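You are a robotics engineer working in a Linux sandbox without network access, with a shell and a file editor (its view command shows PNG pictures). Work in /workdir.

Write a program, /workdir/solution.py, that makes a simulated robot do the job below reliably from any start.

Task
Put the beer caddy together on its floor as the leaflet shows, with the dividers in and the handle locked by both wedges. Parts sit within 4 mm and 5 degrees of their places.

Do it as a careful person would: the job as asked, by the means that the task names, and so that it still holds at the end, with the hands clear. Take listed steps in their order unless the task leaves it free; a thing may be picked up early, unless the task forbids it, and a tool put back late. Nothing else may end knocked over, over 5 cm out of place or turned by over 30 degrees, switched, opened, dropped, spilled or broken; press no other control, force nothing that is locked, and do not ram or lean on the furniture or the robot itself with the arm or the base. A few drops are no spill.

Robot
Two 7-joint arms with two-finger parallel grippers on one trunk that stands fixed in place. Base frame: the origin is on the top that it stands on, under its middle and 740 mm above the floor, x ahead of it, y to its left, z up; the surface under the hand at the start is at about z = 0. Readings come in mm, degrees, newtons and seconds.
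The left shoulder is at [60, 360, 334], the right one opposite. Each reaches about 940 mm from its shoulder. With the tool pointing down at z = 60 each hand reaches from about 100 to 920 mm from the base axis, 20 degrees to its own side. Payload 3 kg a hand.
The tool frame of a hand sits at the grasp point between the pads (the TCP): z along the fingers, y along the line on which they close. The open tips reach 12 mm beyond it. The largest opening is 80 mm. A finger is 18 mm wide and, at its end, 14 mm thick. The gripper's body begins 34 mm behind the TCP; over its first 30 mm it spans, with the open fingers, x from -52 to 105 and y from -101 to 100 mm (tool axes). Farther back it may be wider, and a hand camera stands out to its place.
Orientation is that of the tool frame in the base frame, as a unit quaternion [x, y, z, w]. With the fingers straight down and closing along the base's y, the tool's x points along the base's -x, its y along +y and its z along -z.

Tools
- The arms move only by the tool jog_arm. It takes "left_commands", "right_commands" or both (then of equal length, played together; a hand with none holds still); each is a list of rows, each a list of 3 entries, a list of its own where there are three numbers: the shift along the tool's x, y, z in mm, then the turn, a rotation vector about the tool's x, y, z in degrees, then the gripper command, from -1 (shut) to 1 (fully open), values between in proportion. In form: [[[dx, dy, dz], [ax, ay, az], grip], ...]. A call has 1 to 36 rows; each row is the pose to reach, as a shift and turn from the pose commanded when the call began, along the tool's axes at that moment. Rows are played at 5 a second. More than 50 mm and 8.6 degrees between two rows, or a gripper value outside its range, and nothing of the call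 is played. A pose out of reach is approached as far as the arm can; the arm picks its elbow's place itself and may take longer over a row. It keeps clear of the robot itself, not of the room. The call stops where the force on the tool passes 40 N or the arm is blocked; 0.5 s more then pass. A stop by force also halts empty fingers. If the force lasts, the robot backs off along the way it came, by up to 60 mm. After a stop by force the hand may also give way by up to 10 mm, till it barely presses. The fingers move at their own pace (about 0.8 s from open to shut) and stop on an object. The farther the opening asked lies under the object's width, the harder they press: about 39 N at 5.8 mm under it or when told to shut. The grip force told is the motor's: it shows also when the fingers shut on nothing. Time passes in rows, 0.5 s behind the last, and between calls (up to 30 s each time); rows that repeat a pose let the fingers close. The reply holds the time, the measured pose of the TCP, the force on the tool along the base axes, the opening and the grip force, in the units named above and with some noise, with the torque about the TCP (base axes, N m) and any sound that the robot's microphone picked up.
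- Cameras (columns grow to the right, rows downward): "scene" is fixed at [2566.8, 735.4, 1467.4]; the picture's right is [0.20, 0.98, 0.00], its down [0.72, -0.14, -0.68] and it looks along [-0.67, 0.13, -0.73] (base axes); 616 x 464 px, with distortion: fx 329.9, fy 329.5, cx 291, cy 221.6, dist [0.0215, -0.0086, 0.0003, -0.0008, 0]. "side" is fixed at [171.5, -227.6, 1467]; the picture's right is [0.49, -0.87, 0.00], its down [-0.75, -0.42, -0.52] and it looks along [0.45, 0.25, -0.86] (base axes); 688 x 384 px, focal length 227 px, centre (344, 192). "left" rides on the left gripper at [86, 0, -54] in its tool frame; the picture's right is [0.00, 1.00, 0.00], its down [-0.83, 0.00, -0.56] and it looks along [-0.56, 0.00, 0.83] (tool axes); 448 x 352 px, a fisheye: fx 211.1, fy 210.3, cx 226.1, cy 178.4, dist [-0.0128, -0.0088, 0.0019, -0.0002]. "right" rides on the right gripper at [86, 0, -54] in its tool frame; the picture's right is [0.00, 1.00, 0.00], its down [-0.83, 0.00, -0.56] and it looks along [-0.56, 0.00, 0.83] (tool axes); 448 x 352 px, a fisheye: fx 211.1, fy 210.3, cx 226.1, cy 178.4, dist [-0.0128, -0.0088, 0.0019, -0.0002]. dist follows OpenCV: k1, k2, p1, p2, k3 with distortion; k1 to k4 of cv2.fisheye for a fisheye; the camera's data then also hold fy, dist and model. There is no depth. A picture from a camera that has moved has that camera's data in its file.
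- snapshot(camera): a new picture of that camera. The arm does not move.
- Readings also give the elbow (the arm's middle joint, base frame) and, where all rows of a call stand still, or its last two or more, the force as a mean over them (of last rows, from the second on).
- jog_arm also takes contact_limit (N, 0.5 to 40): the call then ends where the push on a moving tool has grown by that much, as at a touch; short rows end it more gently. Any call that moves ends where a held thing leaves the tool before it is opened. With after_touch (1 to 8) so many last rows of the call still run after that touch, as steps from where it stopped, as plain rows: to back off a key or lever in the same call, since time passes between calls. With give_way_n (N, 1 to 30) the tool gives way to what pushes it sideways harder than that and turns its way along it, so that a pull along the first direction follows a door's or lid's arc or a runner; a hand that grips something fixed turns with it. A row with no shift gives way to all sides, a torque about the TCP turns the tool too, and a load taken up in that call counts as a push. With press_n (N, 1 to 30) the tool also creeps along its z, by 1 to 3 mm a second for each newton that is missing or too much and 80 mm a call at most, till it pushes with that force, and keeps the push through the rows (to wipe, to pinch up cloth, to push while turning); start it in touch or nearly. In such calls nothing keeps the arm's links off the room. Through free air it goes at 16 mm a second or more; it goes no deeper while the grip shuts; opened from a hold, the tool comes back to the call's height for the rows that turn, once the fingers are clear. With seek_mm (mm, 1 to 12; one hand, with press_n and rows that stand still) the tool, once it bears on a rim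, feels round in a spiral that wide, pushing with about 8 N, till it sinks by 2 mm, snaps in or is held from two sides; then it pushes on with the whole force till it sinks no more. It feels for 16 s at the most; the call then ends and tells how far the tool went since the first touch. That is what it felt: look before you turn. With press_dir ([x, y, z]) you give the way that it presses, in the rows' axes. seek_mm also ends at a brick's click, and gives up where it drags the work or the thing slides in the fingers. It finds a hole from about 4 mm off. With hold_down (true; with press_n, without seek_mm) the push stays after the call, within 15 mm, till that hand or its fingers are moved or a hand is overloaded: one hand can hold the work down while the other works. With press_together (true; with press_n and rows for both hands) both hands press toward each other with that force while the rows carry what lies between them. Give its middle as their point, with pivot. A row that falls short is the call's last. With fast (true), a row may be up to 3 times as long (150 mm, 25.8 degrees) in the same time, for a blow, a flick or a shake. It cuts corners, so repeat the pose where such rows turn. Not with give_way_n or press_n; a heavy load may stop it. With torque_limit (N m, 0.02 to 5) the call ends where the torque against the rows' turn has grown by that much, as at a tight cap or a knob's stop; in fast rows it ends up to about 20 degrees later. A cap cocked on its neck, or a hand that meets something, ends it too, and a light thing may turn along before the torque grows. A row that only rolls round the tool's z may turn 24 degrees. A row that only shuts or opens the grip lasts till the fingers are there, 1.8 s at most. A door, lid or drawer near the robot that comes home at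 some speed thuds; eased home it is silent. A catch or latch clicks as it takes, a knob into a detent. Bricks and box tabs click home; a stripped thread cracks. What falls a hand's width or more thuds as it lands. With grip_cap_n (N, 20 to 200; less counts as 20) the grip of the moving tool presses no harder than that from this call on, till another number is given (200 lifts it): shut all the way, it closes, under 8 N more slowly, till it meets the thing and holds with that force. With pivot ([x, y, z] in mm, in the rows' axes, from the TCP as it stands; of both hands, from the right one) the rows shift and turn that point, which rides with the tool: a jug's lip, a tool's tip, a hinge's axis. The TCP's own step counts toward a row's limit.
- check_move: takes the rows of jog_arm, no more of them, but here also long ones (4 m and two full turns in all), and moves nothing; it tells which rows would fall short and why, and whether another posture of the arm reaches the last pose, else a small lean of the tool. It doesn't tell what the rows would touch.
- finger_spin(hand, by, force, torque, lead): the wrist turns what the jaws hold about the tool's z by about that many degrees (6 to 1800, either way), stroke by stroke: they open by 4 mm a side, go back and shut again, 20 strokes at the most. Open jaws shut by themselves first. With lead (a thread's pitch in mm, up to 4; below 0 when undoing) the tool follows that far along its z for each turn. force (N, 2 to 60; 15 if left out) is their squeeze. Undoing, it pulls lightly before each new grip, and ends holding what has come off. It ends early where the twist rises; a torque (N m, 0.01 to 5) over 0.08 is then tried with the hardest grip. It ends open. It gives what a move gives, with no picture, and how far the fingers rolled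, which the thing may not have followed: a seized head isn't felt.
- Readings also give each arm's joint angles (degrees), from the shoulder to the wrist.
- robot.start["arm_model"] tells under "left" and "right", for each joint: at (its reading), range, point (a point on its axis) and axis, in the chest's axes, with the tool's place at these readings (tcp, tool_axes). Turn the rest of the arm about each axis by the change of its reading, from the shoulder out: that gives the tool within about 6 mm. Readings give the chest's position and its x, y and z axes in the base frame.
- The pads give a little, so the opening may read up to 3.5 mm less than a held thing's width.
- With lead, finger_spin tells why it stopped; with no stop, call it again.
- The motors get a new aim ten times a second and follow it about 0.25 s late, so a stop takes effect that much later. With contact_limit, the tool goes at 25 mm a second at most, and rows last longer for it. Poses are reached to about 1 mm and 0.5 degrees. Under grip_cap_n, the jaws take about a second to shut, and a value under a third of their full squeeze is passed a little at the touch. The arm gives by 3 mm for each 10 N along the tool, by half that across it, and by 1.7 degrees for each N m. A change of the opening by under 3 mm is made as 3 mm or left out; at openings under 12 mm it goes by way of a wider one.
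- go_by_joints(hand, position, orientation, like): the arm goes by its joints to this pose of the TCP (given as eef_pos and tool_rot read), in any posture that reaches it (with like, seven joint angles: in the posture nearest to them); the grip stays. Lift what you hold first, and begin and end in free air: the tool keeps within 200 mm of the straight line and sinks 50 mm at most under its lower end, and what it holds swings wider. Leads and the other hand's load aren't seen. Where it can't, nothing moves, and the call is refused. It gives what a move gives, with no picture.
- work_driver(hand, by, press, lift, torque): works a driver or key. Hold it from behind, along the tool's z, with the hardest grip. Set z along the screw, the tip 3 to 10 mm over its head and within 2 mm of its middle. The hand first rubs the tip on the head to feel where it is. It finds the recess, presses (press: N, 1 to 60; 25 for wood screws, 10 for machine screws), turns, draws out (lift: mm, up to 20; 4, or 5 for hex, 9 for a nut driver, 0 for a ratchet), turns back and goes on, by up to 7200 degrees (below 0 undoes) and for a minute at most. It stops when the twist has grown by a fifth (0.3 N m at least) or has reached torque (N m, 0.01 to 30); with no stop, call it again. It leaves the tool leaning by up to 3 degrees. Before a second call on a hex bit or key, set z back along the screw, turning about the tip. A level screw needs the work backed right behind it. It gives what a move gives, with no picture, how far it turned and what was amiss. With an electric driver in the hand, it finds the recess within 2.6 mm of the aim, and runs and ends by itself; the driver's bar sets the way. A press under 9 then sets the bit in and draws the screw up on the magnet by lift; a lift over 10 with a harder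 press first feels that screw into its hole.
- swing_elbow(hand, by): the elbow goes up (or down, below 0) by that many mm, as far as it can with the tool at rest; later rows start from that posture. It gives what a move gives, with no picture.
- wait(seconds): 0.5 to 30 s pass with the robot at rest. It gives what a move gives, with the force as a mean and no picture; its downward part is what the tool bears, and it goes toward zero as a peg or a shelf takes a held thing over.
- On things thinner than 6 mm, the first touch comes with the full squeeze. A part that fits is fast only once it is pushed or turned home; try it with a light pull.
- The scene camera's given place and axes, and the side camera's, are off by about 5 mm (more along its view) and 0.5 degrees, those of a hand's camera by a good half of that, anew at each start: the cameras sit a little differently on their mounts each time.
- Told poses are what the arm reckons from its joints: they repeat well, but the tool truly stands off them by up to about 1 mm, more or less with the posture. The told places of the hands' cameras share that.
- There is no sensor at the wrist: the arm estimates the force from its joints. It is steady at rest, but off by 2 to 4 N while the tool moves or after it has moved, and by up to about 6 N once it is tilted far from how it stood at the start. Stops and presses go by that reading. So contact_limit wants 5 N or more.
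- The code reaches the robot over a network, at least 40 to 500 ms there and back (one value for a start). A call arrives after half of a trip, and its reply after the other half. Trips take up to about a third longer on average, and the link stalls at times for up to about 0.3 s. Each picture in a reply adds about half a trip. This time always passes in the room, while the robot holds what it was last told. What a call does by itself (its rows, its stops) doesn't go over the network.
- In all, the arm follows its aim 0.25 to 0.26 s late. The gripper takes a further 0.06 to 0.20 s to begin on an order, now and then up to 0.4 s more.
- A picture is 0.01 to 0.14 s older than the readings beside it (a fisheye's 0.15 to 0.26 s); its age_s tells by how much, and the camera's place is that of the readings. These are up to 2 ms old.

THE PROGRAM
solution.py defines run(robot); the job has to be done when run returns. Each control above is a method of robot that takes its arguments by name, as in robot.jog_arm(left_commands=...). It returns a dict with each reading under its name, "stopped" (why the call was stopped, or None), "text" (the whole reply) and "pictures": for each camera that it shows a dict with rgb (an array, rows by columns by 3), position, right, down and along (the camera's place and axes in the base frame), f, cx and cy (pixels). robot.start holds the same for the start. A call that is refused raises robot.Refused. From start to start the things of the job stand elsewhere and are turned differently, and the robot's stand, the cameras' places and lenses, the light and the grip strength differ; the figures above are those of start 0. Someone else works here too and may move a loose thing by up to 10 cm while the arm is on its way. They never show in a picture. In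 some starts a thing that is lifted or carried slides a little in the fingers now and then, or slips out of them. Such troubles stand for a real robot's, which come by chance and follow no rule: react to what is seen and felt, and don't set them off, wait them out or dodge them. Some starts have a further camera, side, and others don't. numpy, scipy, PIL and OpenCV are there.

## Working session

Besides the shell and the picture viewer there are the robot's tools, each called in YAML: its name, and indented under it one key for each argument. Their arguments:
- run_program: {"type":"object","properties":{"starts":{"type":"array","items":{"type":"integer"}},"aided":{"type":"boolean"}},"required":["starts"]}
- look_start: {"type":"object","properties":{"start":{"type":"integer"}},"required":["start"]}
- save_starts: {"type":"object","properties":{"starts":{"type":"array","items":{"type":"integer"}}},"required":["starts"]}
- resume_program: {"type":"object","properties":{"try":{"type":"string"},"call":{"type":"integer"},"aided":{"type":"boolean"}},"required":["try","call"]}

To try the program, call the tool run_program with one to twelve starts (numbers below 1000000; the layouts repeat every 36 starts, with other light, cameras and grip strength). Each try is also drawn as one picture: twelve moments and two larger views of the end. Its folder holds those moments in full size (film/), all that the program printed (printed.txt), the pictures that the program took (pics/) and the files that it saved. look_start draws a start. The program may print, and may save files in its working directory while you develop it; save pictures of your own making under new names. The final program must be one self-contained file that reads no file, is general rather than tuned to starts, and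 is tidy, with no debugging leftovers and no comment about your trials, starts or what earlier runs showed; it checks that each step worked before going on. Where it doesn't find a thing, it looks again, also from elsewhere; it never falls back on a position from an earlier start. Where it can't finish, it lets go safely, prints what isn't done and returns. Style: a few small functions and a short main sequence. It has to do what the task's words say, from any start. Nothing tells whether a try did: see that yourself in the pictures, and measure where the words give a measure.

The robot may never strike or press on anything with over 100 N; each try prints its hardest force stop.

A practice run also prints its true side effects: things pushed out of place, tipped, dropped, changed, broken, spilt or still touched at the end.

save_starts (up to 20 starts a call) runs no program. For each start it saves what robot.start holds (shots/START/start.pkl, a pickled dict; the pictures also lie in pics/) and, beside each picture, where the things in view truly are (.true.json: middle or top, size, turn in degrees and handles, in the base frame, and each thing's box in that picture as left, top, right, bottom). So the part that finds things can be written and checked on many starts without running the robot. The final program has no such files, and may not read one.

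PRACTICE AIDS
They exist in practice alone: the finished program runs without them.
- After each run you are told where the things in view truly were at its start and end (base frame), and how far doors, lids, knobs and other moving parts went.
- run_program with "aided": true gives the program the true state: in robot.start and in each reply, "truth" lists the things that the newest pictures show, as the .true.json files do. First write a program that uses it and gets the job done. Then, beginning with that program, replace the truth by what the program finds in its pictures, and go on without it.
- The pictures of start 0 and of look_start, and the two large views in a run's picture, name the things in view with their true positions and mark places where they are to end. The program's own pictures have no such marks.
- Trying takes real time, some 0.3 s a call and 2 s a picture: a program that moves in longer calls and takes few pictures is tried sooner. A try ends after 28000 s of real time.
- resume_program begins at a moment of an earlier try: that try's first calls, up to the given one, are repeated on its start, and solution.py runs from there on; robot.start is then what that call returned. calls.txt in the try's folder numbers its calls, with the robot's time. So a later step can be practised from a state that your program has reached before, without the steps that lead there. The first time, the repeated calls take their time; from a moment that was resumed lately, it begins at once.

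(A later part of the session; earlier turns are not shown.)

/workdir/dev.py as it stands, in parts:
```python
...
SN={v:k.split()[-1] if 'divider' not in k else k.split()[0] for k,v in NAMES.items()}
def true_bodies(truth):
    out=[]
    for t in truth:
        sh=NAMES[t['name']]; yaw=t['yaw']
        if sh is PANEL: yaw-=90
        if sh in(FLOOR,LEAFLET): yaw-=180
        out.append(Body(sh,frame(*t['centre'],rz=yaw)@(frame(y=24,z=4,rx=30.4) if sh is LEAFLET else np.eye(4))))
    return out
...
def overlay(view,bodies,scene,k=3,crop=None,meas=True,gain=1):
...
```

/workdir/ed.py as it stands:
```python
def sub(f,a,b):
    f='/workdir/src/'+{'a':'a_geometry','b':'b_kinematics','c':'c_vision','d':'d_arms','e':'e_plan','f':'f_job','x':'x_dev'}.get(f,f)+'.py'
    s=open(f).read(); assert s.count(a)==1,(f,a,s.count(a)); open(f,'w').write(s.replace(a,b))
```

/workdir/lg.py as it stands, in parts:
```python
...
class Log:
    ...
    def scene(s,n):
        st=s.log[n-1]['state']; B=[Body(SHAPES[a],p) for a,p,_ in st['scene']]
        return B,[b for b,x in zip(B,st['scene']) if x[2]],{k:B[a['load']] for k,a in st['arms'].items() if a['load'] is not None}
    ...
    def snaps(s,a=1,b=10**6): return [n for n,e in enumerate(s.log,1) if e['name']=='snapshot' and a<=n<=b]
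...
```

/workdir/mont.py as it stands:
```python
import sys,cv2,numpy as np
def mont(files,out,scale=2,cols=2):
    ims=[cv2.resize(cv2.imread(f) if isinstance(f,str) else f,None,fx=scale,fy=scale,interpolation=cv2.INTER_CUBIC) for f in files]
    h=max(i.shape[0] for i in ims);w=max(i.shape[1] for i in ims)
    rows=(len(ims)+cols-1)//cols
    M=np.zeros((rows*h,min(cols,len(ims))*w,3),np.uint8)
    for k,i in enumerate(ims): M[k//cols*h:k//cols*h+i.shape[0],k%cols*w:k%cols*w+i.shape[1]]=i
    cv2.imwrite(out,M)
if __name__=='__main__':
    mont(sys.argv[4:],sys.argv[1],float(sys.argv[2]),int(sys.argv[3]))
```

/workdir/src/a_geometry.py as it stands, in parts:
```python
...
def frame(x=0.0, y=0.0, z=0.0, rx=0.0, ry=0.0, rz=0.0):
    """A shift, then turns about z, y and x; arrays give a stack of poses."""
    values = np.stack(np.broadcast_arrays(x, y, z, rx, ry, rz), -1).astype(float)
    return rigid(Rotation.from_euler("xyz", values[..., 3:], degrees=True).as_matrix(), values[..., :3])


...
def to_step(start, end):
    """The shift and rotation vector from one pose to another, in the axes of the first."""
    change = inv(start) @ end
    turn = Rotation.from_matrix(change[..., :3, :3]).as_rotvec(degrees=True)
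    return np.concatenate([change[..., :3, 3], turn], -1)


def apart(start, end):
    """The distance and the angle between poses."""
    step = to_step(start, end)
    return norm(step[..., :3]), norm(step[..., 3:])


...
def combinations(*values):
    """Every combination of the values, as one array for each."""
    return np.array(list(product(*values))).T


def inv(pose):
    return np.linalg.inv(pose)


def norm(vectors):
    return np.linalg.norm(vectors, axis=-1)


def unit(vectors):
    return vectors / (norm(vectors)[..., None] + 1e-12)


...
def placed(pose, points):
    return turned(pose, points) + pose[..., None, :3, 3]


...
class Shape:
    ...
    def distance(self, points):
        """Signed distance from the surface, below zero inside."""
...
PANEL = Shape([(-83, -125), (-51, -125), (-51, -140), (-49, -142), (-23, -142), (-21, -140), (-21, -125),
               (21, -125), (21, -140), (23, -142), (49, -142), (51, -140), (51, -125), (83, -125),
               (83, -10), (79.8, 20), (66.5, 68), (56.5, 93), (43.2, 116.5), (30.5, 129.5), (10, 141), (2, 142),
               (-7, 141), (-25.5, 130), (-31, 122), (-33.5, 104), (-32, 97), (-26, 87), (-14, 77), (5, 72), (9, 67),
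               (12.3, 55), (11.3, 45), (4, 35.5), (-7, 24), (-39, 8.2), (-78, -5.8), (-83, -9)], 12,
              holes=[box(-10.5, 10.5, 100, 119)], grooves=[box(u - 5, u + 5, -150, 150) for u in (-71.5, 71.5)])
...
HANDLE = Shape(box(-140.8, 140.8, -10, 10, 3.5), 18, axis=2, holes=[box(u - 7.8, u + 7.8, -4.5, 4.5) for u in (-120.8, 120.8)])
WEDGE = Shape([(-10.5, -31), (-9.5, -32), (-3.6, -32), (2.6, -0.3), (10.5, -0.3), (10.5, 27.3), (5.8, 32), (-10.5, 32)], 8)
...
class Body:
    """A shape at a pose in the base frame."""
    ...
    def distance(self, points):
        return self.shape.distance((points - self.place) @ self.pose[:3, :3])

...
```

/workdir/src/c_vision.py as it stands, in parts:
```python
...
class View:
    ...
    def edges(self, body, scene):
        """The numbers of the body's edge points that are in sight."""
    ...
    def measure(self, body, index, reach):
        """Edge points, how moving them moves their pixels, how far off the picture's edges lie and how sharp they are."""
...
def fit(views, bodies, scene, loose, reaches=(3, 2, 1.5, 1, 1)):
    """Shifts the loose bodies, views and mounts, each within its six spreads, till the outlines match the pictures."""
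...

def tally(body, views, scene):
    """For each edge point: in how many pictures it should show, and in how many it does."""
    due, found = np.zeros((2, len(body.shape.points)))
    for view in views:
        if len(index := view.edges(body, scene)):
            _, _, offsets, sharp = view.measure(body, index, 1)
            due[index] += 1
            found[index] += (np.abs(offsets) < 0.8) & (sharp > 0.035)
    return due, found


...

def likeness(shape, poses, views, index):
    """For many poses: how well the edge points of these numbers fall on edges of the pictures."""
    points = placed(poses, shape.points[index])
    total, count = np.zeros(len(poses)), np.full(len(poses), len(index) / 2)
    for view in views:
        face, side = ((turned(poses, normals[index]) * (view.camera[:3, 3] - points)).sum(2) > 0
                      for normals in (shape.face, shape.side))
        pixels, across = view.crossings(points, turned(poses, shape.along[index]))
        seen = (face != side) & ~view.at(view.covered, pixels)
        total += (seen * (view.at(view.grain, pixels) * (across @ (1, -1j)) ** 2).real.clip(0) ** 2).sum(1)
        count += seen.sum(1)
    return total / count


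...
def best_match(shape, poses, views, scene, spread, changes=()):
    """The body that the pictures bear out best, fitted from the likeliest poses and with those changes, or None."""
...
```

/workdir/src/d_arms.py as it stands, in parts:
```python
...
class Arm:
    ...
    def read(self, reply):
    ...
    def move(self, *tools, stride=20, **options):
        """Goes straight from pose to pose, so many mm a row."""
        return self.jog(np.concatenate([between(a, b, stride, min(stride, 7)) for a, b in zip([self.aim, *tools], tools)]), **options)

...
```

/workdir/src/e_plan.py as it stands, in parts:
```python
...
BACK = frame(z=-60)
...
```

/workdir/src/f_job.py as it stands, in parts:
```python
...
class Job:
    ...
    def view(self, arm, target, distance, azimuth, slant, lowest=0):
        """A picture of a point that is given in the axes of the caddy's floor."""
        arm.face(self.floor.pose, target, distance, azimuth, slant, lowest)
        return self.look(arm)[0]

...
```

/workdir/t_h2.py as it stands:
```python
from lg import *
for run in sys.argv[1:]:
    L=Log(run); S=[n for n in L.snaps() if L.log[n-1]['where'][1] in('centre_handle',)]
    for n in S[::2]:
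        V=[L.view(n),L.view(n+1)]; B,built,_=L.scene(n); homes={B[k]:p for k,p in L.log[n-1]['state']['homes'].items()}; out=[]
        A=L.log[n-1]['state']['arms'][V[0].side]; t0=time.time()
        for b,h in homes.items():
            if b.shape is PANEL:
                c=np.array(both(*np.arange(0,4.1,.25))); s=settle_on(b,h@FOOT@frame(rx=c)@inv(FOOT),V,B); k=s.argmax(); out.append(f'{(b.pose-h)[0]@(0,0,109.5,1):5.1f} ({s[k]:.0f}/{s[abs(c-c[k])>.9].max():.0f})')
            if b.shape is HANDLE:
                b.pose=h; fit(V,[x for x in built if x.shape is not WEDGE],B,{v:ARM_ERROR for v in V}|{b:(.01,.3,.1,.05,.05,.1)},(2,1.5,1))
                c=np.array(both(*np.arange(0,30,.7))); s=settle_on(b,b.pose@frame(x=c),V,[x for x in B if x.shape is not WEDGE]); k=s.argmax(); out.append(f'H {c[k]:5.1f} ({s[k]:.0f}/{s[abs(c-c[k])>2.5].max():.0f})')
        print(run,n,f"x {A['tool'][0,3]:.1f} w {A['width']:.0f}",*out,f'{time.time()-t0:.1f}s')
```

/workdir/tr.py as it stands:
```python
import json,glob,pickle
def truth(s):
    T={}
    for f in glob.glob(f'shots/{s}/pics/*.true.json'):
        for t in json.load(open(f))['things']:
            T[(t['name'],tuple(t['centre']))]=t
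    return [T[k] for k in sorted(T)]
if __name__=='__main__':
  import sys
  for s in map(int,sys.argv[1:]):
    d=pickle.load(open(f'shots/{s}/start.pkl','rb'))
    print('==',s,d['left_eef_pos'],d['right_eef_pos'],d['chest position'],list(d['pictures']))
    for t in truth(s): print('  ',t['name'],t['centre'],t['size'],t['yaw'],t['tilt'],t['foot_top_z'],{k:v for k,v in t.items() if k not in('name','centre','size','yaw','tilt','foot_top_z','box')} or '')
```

```bash
cd /workdir && python - <<'EOF'
from ed import sub
s=open('src/c_vision.py').read()
a=s.index('def tally'); b=s.index('def likeness')
s=s[:a]+'''def readings(body, views, scene):
    """What the views measure along the body's outline, in one array for each quantity."""
    found = [view.measure(body, index, 1) for view in views if len(index := view.edges(body, scene))]
    return [np.concatenate(part) for part in zip((np.zeros((0, 3)), np.zeros((0, 3)), [], []), *found)]


def support(body, views, scene):
    """The share of the body's outline that the pictures bear out."""
    _, _, offsets, sharp = readings(body, views, scene)
    return ((np.abs(offsets) < 0.8) & (sharp > 0.035)).sum() / (len(sharp) + 6)


def settle_on(body, poses, views, scene):
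    """Gives the body that pose of a row which the pictures bear out best, in doubt the first; edges count by how far they move."""
    change = poses[-1] @ inv(poses[0]) - np.eye(4)
    change /= norm(placed(change, body.skin)).max()
    scores = 1.5 * (np.arange(len(poses)) == 0)
    for k, pose in enumerate(poses):
        points, rates, offsets, sharp = readings(Body(body.shape, pose), views, set(scene) - {body})
        scores[k] += (placed(change, points) * unit(rates)).sum(1) ** 2 @ (np.exp(-offsets ** 2) * np.minimum(sharp / 0.1, 1) - 0.2)
    body.pose = poses[scores.argmax()]
    return scores


'''+s[b:]
open('src/c_vision.py','w').write(s)
EOF
sed -i 's/np.arange(0,30,.7)/np.arange(0,36,.7)/; s/({s\[k\]:.0f}\/{s\[abs(c-c\[k\])>2.5\].max():.0f})/({s[k]:.1f}\/{s[abs(c-c[k])>2.5].max():.1f})/' t_h2.py; python t_h2.py 016_start6 016_start7 016_start9 | cut -c9-
```

```text
t6 195 x 411.6 w 80   0.0 (26/-1)  -1.0 (21/2) H -20.3 (7.1/2.6) 1.2s
t6 204 x 580.1 w 19   1.0 (20/14)  -8.3 (19/10) H -12.6 (9.8/5.3) 1.2s
t6 211 x 565.1 w 80   1.0 (24/17)  -8.3 (19/16) H -12.6 (9.7/5.4) 1.2s
t6 219 x 580.2 w 19   0.0 (19/16)  -8.3 (18/13) H  -0.7 (8.9/5.9) 1.3s
t6 226 x 564.6 w 80  -1.0 (28/13)   0.0 (22/18) H   0.0 (12.5/6.8) 1.2s
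t6 308 x 432.7 w 80   0.0 (16/4)   0.0 (35/3) H   0.0 (8.0/3.9) 1.4s
t6 316 x 581.0 w 19  -6.2 (16/3)   0.0 (16/1) H  -7.0 (5.5/2.6) 1.3s
t6 323 x 564.4 w 80  -1.0 (28/7)   0.0 (20/1) H  -7.7 (5.0/3.3) 1.4s
t6 331 x 579.9 w 19   2.1 (14/5)   0.0 (15/1) H   0.0 (7.0/1.3) 1.2s
t6 338 x 564.3 w 80   1.0 (29/6)   0.0 (20/1) H   0.0 (8.2/3.8) 1.3s
t6 450 x 688.1 w 80   0.0 (38/10)   0.0 (27/11) H -12.6 (13.7/10.4) 1.3s
t6 458 x 580.2 w 19  -4.1 (22/13)   1.0 (31/10) H -11.2 (12.1/9.0) 1.2s
t6 465 x 580.0 w 80  -3.1 (26/11)   1.0 (33/12) H -10.5 (11.7/8.8) 1.3s
t6 473 x 580.5 w 19   2.1 (32/12)   5.2 (20/12) H -11.9 (15.0/10.5) 1.2s
t6 480 x 564.3 w 80   0.0 (40/10)   7.2 (23/12) H  11.2 (13.8/13.4) 1.3s
t6 488 x 540.7 w 19  -9.3 (25/14)   1.0 (39/9) H -11.9 (12.7/10.4) 1.1s
t6 495 x 556.1 w 80   0.0 (27/11)   1.0 (46/14) H -11.9 (11.7/9.2) 1.3s
t6 503 x 579.9 w 19  -4.1 (22/14)   2.1 (29/11) H -10.5 (11.2/8.5) 1.2s
t7 196 x 411.5 w 80  -2.1 (32/1)   1.0 (25/4) H -32.2 (3.4/3.1) 1.2s
t7 205 x 579.8 w 20   1.0 (28/8)  -1.0 (29/23) H -17.5 (5.8/4.7) 1.1s
t7 212 x 564.2 w 80   1.0 (48/19)  -1.0 (38/24) H -17.5 (7.7/5.0) 1.2s
t7 220 x 579.7 w 20   2.1 (24/8)  -1.0 (29/25) H  -9.1 (8.7/7.6) 1.1s
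t7 227 x 564.5 w 80   0.0 (41/13)   0.0 (40/23) H  -7.0 (10.7/7.9) 1.2s
t7 235 x 579.7 w 20   8.3 (24/5)  -1.0 (28/25) H   0.0 (10.9/6.8) 1.1s
t7 242 x 564.0 w 80   1.0 (44/17)  -2.1 (47/32) H   4.2 (8.7/6.9) 1.2s
t7 250 x 579.5 w 20   0.0 (6/4)  -2.1 (31/29) H   0.0 (9.9/7.6) 1.1s
t9 332 x 413.5 w 80   0.0 (36/1)   4.1 (31/4) H -21.0 (5.1/2.3) 1.1s
t9 341 x 580.1 w 20   9.3 (25/8)  10.3 (34/23) H -11.9 (6.6/5.7) 1.1s
t9 348 x 564.4 w 80  -1.0 (29/16)   0.0 (40/22) H -11.9 (9.2/7.5) 1.2s
t9 356 x 579.8 w 20   9.3 (19/8)   0.0 (34/25) H  -1.4 (10.7/5.0) 1.1s
t9 363 x 564.5 w 80   0.0 (37/11)   0.0 (41/28) H   0.0 (10.7/5.5) 1.2s
```

```bash
cd /workdir && cat > t_x.py <<'EOF'
from lg import *
L=Log('016_start6'); ims=[]
for n,x in((211,-25),(480,-12)):
    V=[L.view(n),L.view(n+1)]; B,built,_=L.scene(n); homes={B[k]:p for k,p in L.log[n-1]['state']['homes'].items()}
    b,h=[(b,h) for b,h in homes.items() if b.shape is HANDLE][0]; S=[x for x in B if x.shape is not WEDGE]
    c=np.arange(-30,30,1.); print(settle_on(b,h@frame(x=c),V,S).round().astype(int))
    b.pose=h@frame(x=x)
    ims+=[overlay(v,[b],S,2) for v in V]
mont(ims,'tmp/m.png',.8,2)
EOF
python t_x.py
```

```text
[ 5  3  2  1 -1  2 -2 -3 -3 -2 -1 -2 -1  0  1  3  4  6  9  9  7  8  5  1  1  0 -2 -2 -3  0 -1  0  2  4  3  2  4  3  2  2  2  4  2  0  3  2  3  2  2  1  2 -1  0  1  1  0  1  2  0  0]
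[ 5  5  3  2  2  0  0  0  0 -1 -1 -2 -1  0  4  5  8 10 11 13 12  8  6  3  1  0  0  1  2  4  5  5  4  3  2  0  0  2  4  8 11 14 15 13 11  8  5  1  0 -2 -3 -3 -4 -4 -4 -4 -4 -3 -2 -2]
```

View /workdir/tmp/m.png

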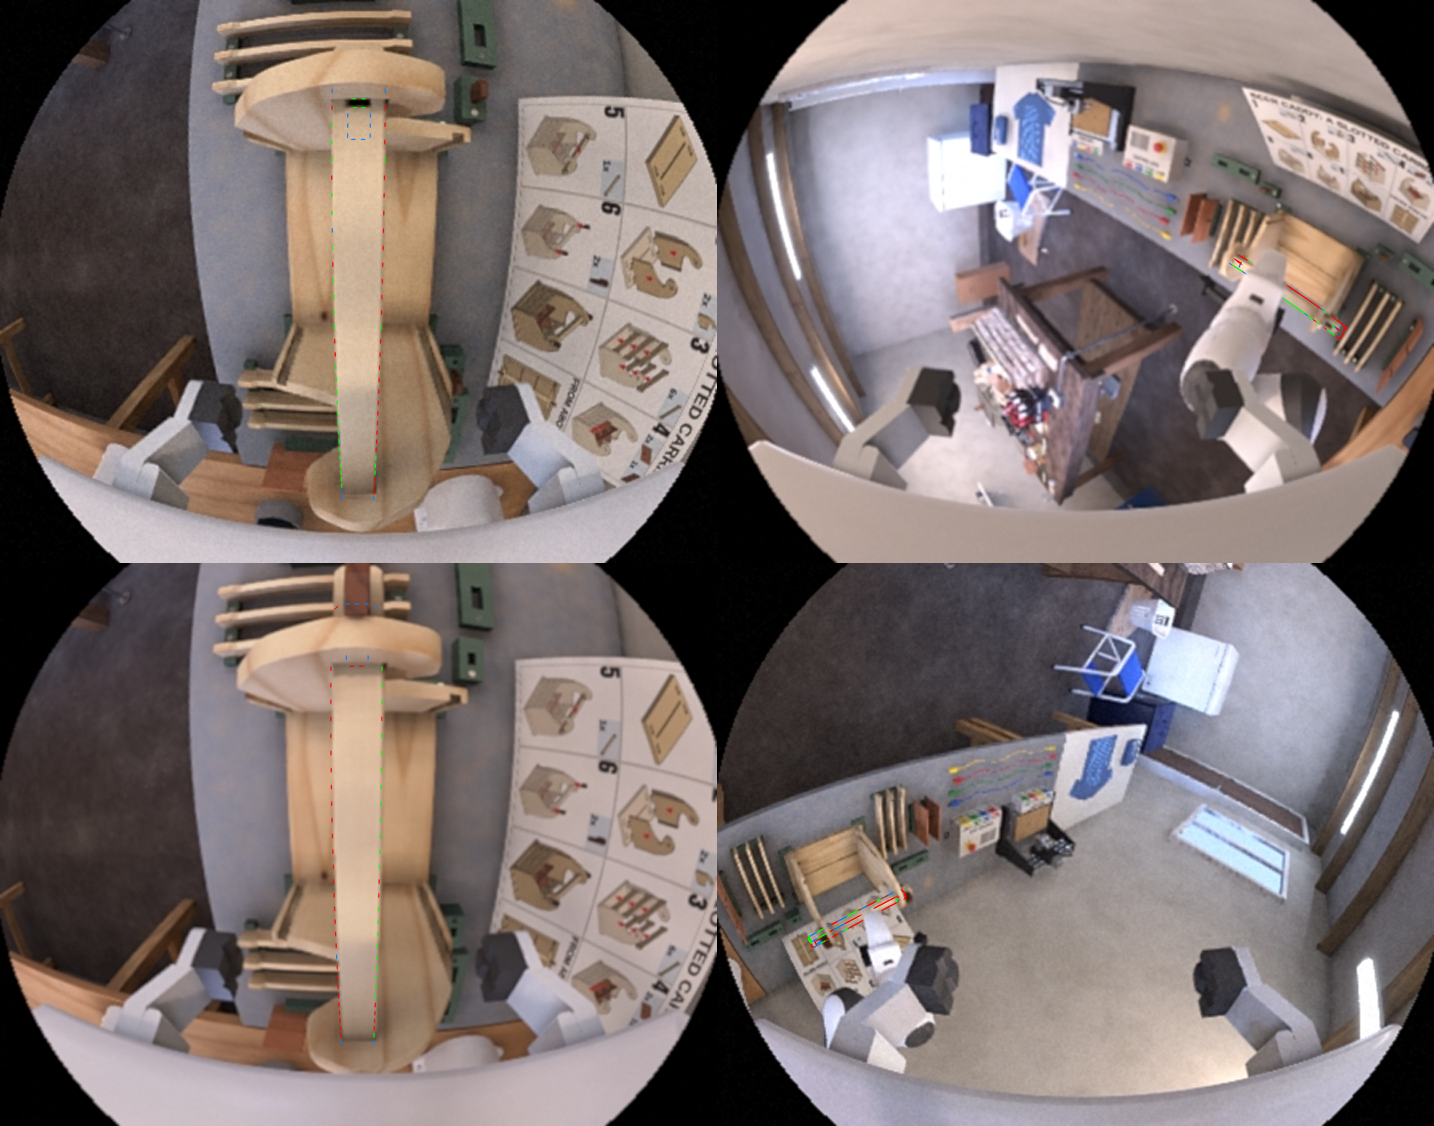

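```bash
cd /workdir && cat t_pk.py; python - <<'EOF'
from ed import sub
sub('c','''    """Gives the body that pose of a row which the pictures bear out best, in doubt the first; edges count by how far they move."""''','''    """Gives the body the pose of a row that the pictures bear out best, in doubt the first; edges count by how far they move."""''')
sub('c',"    scores = 1.5 * (np.arange(len(poses)) == 0)\n","    scores = -0.25 * norm(placed(poses - poses[0], body.shape.skin)).max(1).clip(0, 10)\n")
sub('c',"    body.pose = poses[scores.argmax()]\n    return scores\n","    body.pose = poses[scores.argmax()]\n")
EOF
cat > t_pk.py <<'EOF'
from lg import *
import dev
from tr import truth
for run in sys.argv[1:]:
  for d in sorted(glob.glob('runs/'+run)):
    run=d.split('/')[1]; L=Log(run); T=true_bodies(truth(int(run.split('start')[1])%36))
    for n in L.snaps():
        if 'pick' not in L.log[n-1]['where']: continue
        v=L.view(n); B,built,_=L.scene(n); tcp=(v.tool@inv(BACK))[:3,3]; p=min((b for b in B if b not in built),key=lambda b:b.distance(tcp))
        if p.shape in(PANEL,HANDLE): continue
        t=min((b for b in T if b.shape is p.shape),key=lambda b:norm(b.place-p.place)); t=min(t.pose@p.shape.twins,key=lambda q:apart(q,p.pose)[1])
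        print(run[4:],n,SN[p.shape],to_step(t,p.pose)[[0,1,2,5]].round(1),end=' ')
        for sp in((.3,1,.3,.5,.1,1),(1,1,.5,.5,.1,1)):
            y,yaw=combinations(range(-9,10),np.arange(-4,4.1,.8)); s=best_match(p.shape,p.pose@frame(y=y,rz=yaw),[v],set(B)-{p},sp)
            print(s and to_step(t,s.pose)[[0,1,2,5]].round(1),end=' | ')
        q=Body(p.shape,p.pose); fit([v],[q],set(B)-{p},{q:(1,1,.5,.5,.1,1)},(2,1.5,1,1)); print(round(support(q,[v],set(B)-{p}),2),to_step(t,q.pose)[[0,1,2,5]].round(1))
EOF
python t_pk.py '016_*' '015_*' | sed 's/  */ /g'
```

```text
from lg import *
import dev
from tr import truth
dev.print=lambda *a,**k:None
for run in sys.argv[1:]:
    L=Log(run); TB=true_bodies(truth(int(run.split('start')[1])%36))
    for m in L.snaps():
        if 'pick' not in L.log[m-1]['where']: continue
        v=L.view(m); B,built,loads=L.scene(m); tip=placed(v.tool,np.array([(0,0,60.)]))
        part=min((b for b in B if b not in built),key=lambda b:b.distance(tip)[0]); others=set(B)-{part}
        t=min((b for b in TB if b.shape is part.shape),key=lambda b:norm(b.place-part.place))
        t0=time.time()
        x,y,yaw=np.array(list(product([0],range(-9,10),np.arange(-4,4.1,.8)))).T
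        f=best_match(part.shape,part.pose@frame(x,y,rz=yaw),[v],others,(0.3, 1, 0.3, 0.5, 0.1, 1))
        print(run,m,SN[part.shape],'prior',(part.place-t.place).round(1),'found',f and (f.place-t.place).round(1),f and round(support(f,[v],others),2),f'{time.time()-t0:.1f}s')
start6 231 wedge [-0.4 0. -0.8 1.4] [0.47, 0.3, 0.12] None | [0.47, 0.33, 0.28] None | 0.51 [-0.4 0.5 -0.7 1.4]
start6 265 wedge [-0.1 1.5 -0.5 1.7] [0.58, 0.26, 0.09] [-0.2 0.8 -0.4 3.1] | [0.58, 0.26, 0.09] [-0.2 0.7 -0.4 3.1] | 0.63 [-0.2 0.9 -0.5 1.6]
start6 344 wedge [ 1.7 -0.5 -0.6 0.3] [0.42, 0.26, 0.21] None | [0.7, 0.4, 0.28] [ 0.4 -0.1 -0.3 -1.4] | 0.7 [ 0.3 -0. -0.3 0.1]
start6 376 wedge [ 1.5 -0.7 -0.5 0.2] [0.53, 0.35, 0.35] [ 0.9 0.2 -0.5 -4.2] | [0.6, 0.42, 0.35] [ 0.6 0.2 -0.3 -3.8] | 0.67 [ 0.4 0. -0.2 0. ]
start6 407 wedge [ 1. -0.4 -0.4 0.7] [0.63, 0.4, 0.33] [ 0.7 0.3 -0.3 -1.1] | [0.7, 0.4, 0.33] [ 0.5 0.1 -0. -0.9] | 0.67 [ 0.4 0.1 -0. 0.5]
start8 140 long [-0.1 -3.1 -0.8 -1. ] [0.67, 0.24, 0.18] [ 0.7 0.9 -0.4 -0. ] | [0.72, 0.27, 0.24] [ 1.5 0.9 -0.3 -0. ] | 0.37 [-0.3 -3.7 -0.9 0. ]
start9 140 long [ 0. 0. -0.1 0. ] [0.71, 0.48, 0.4] [ 0.1 0.9 0. -0.1] | [0.77, 0.48, 0.41] [-0.3 0.9 0.6 -0.1] | 0.77 [-0.3 0.9 0.5 -0.1]
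start9 187 short [-0.3 0.5 -0.5 0.1] [0.53, 0.29, 0.21] [-0.4 -1.1 -0.5 0. ] | [0.59, 0.29, 0.25] [-1. -1.1 -0.4 0.1] | 0.59 [-1. -1. -0.4 0. ]
start9 228 short [-0.6 0. -0.2 0.2] [0.65, 0.57, 0.39] [-0.5 -1.3 -0.1 -0.3] | [0.67, 0.63, 0.34] [-0.5 -1.3 0.1 -0.3] | 0.63 [-0.5 -1.1 0.1 -0.3]
start9 368 wedge [ -0.5 -2.3 -0.8 -13.6] [0.49, 0.23, 0.05] None | [0.47, 0.26, 0.19] None | 0.42 [ -0.5 -2.2 -0.8 -13.6]
start9 402 wedge [ 1. -0.3 -0.7 -13.3] [0.23, 0.14, 0.14] None | [0.49, 0.23, 0.14] None | 0.4 [ 0. -0.2 -0.7 -13.3]
start9 436 wedge [ 1. 0.6 -0.7 -12.9] [0.37, 0.23, 0.19] None | [0.44, 0.26, 0.12] None | 0.44 [ 0.4 0.6 -0.7 -12.9]
start2 127 long [ 0.3 -0.5 1.2 -0.1] [0.72, 0.5, 0.4] [ 0.4 1.1 1.1 -0.1] | [0.72, 0.49, 0.43] [ 0.4 1.1 1.1 -0.1] | 0.72 [ 0.4 1. 1.1 -0.1]
start5 127 long [-0.1 -0.1 -0.9 -0.1] [0.7, 0.26, 0.24] [-0.1 0.4 -0.9 -0. ] | [0.7, 0.26, 0.26] [-0.7 0.4 -0.2 -0. ] | 0.7 [-0.3 0.4 -0.7 -0. ]
start5 163 short [ 0.1 0.8 0.8 -0.1] [0.76, 0.4, 0.32] [0.1 0.6 0.8 0.1] | [0.76, 0.39, 0.33] [0.1 0.6 0.7 0.1] | 0.76 [0.1 0.6 0.7 0.1]
start5 213 short [-0. 0.1 0.6 -0.1] [0.72, 0.69, 0.52] [-0.6 -1.2 0.5 0.2] | [0.8, 0.53] [-1.5 -1. 0.6 0. ] | 0.8 [-1.5 -0.9 0.6 -0. ]
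start5 249 short [ 0.2 -1.3 -0.5 0.5] [0.65, 0.61, 0.36] [-0.1 -2.1 -0.5 0.1] | [0.8, 0.36] [-1.1 -1.5 -0.2 0.2] | 0.8 [-1.1 -1.5 -0.2 0.2]
start5 286 short [ 0.3 -1.5 -0.6 0.6] [0.65, 0.42, 0.41] [-0. -2.4 -0.7 0.6] | [0.75, 0.43, 0.38] [-0.8 -2. -0.5 0.6] | 0.76 [-0.8 -1.9 -0.4 0.6]
```

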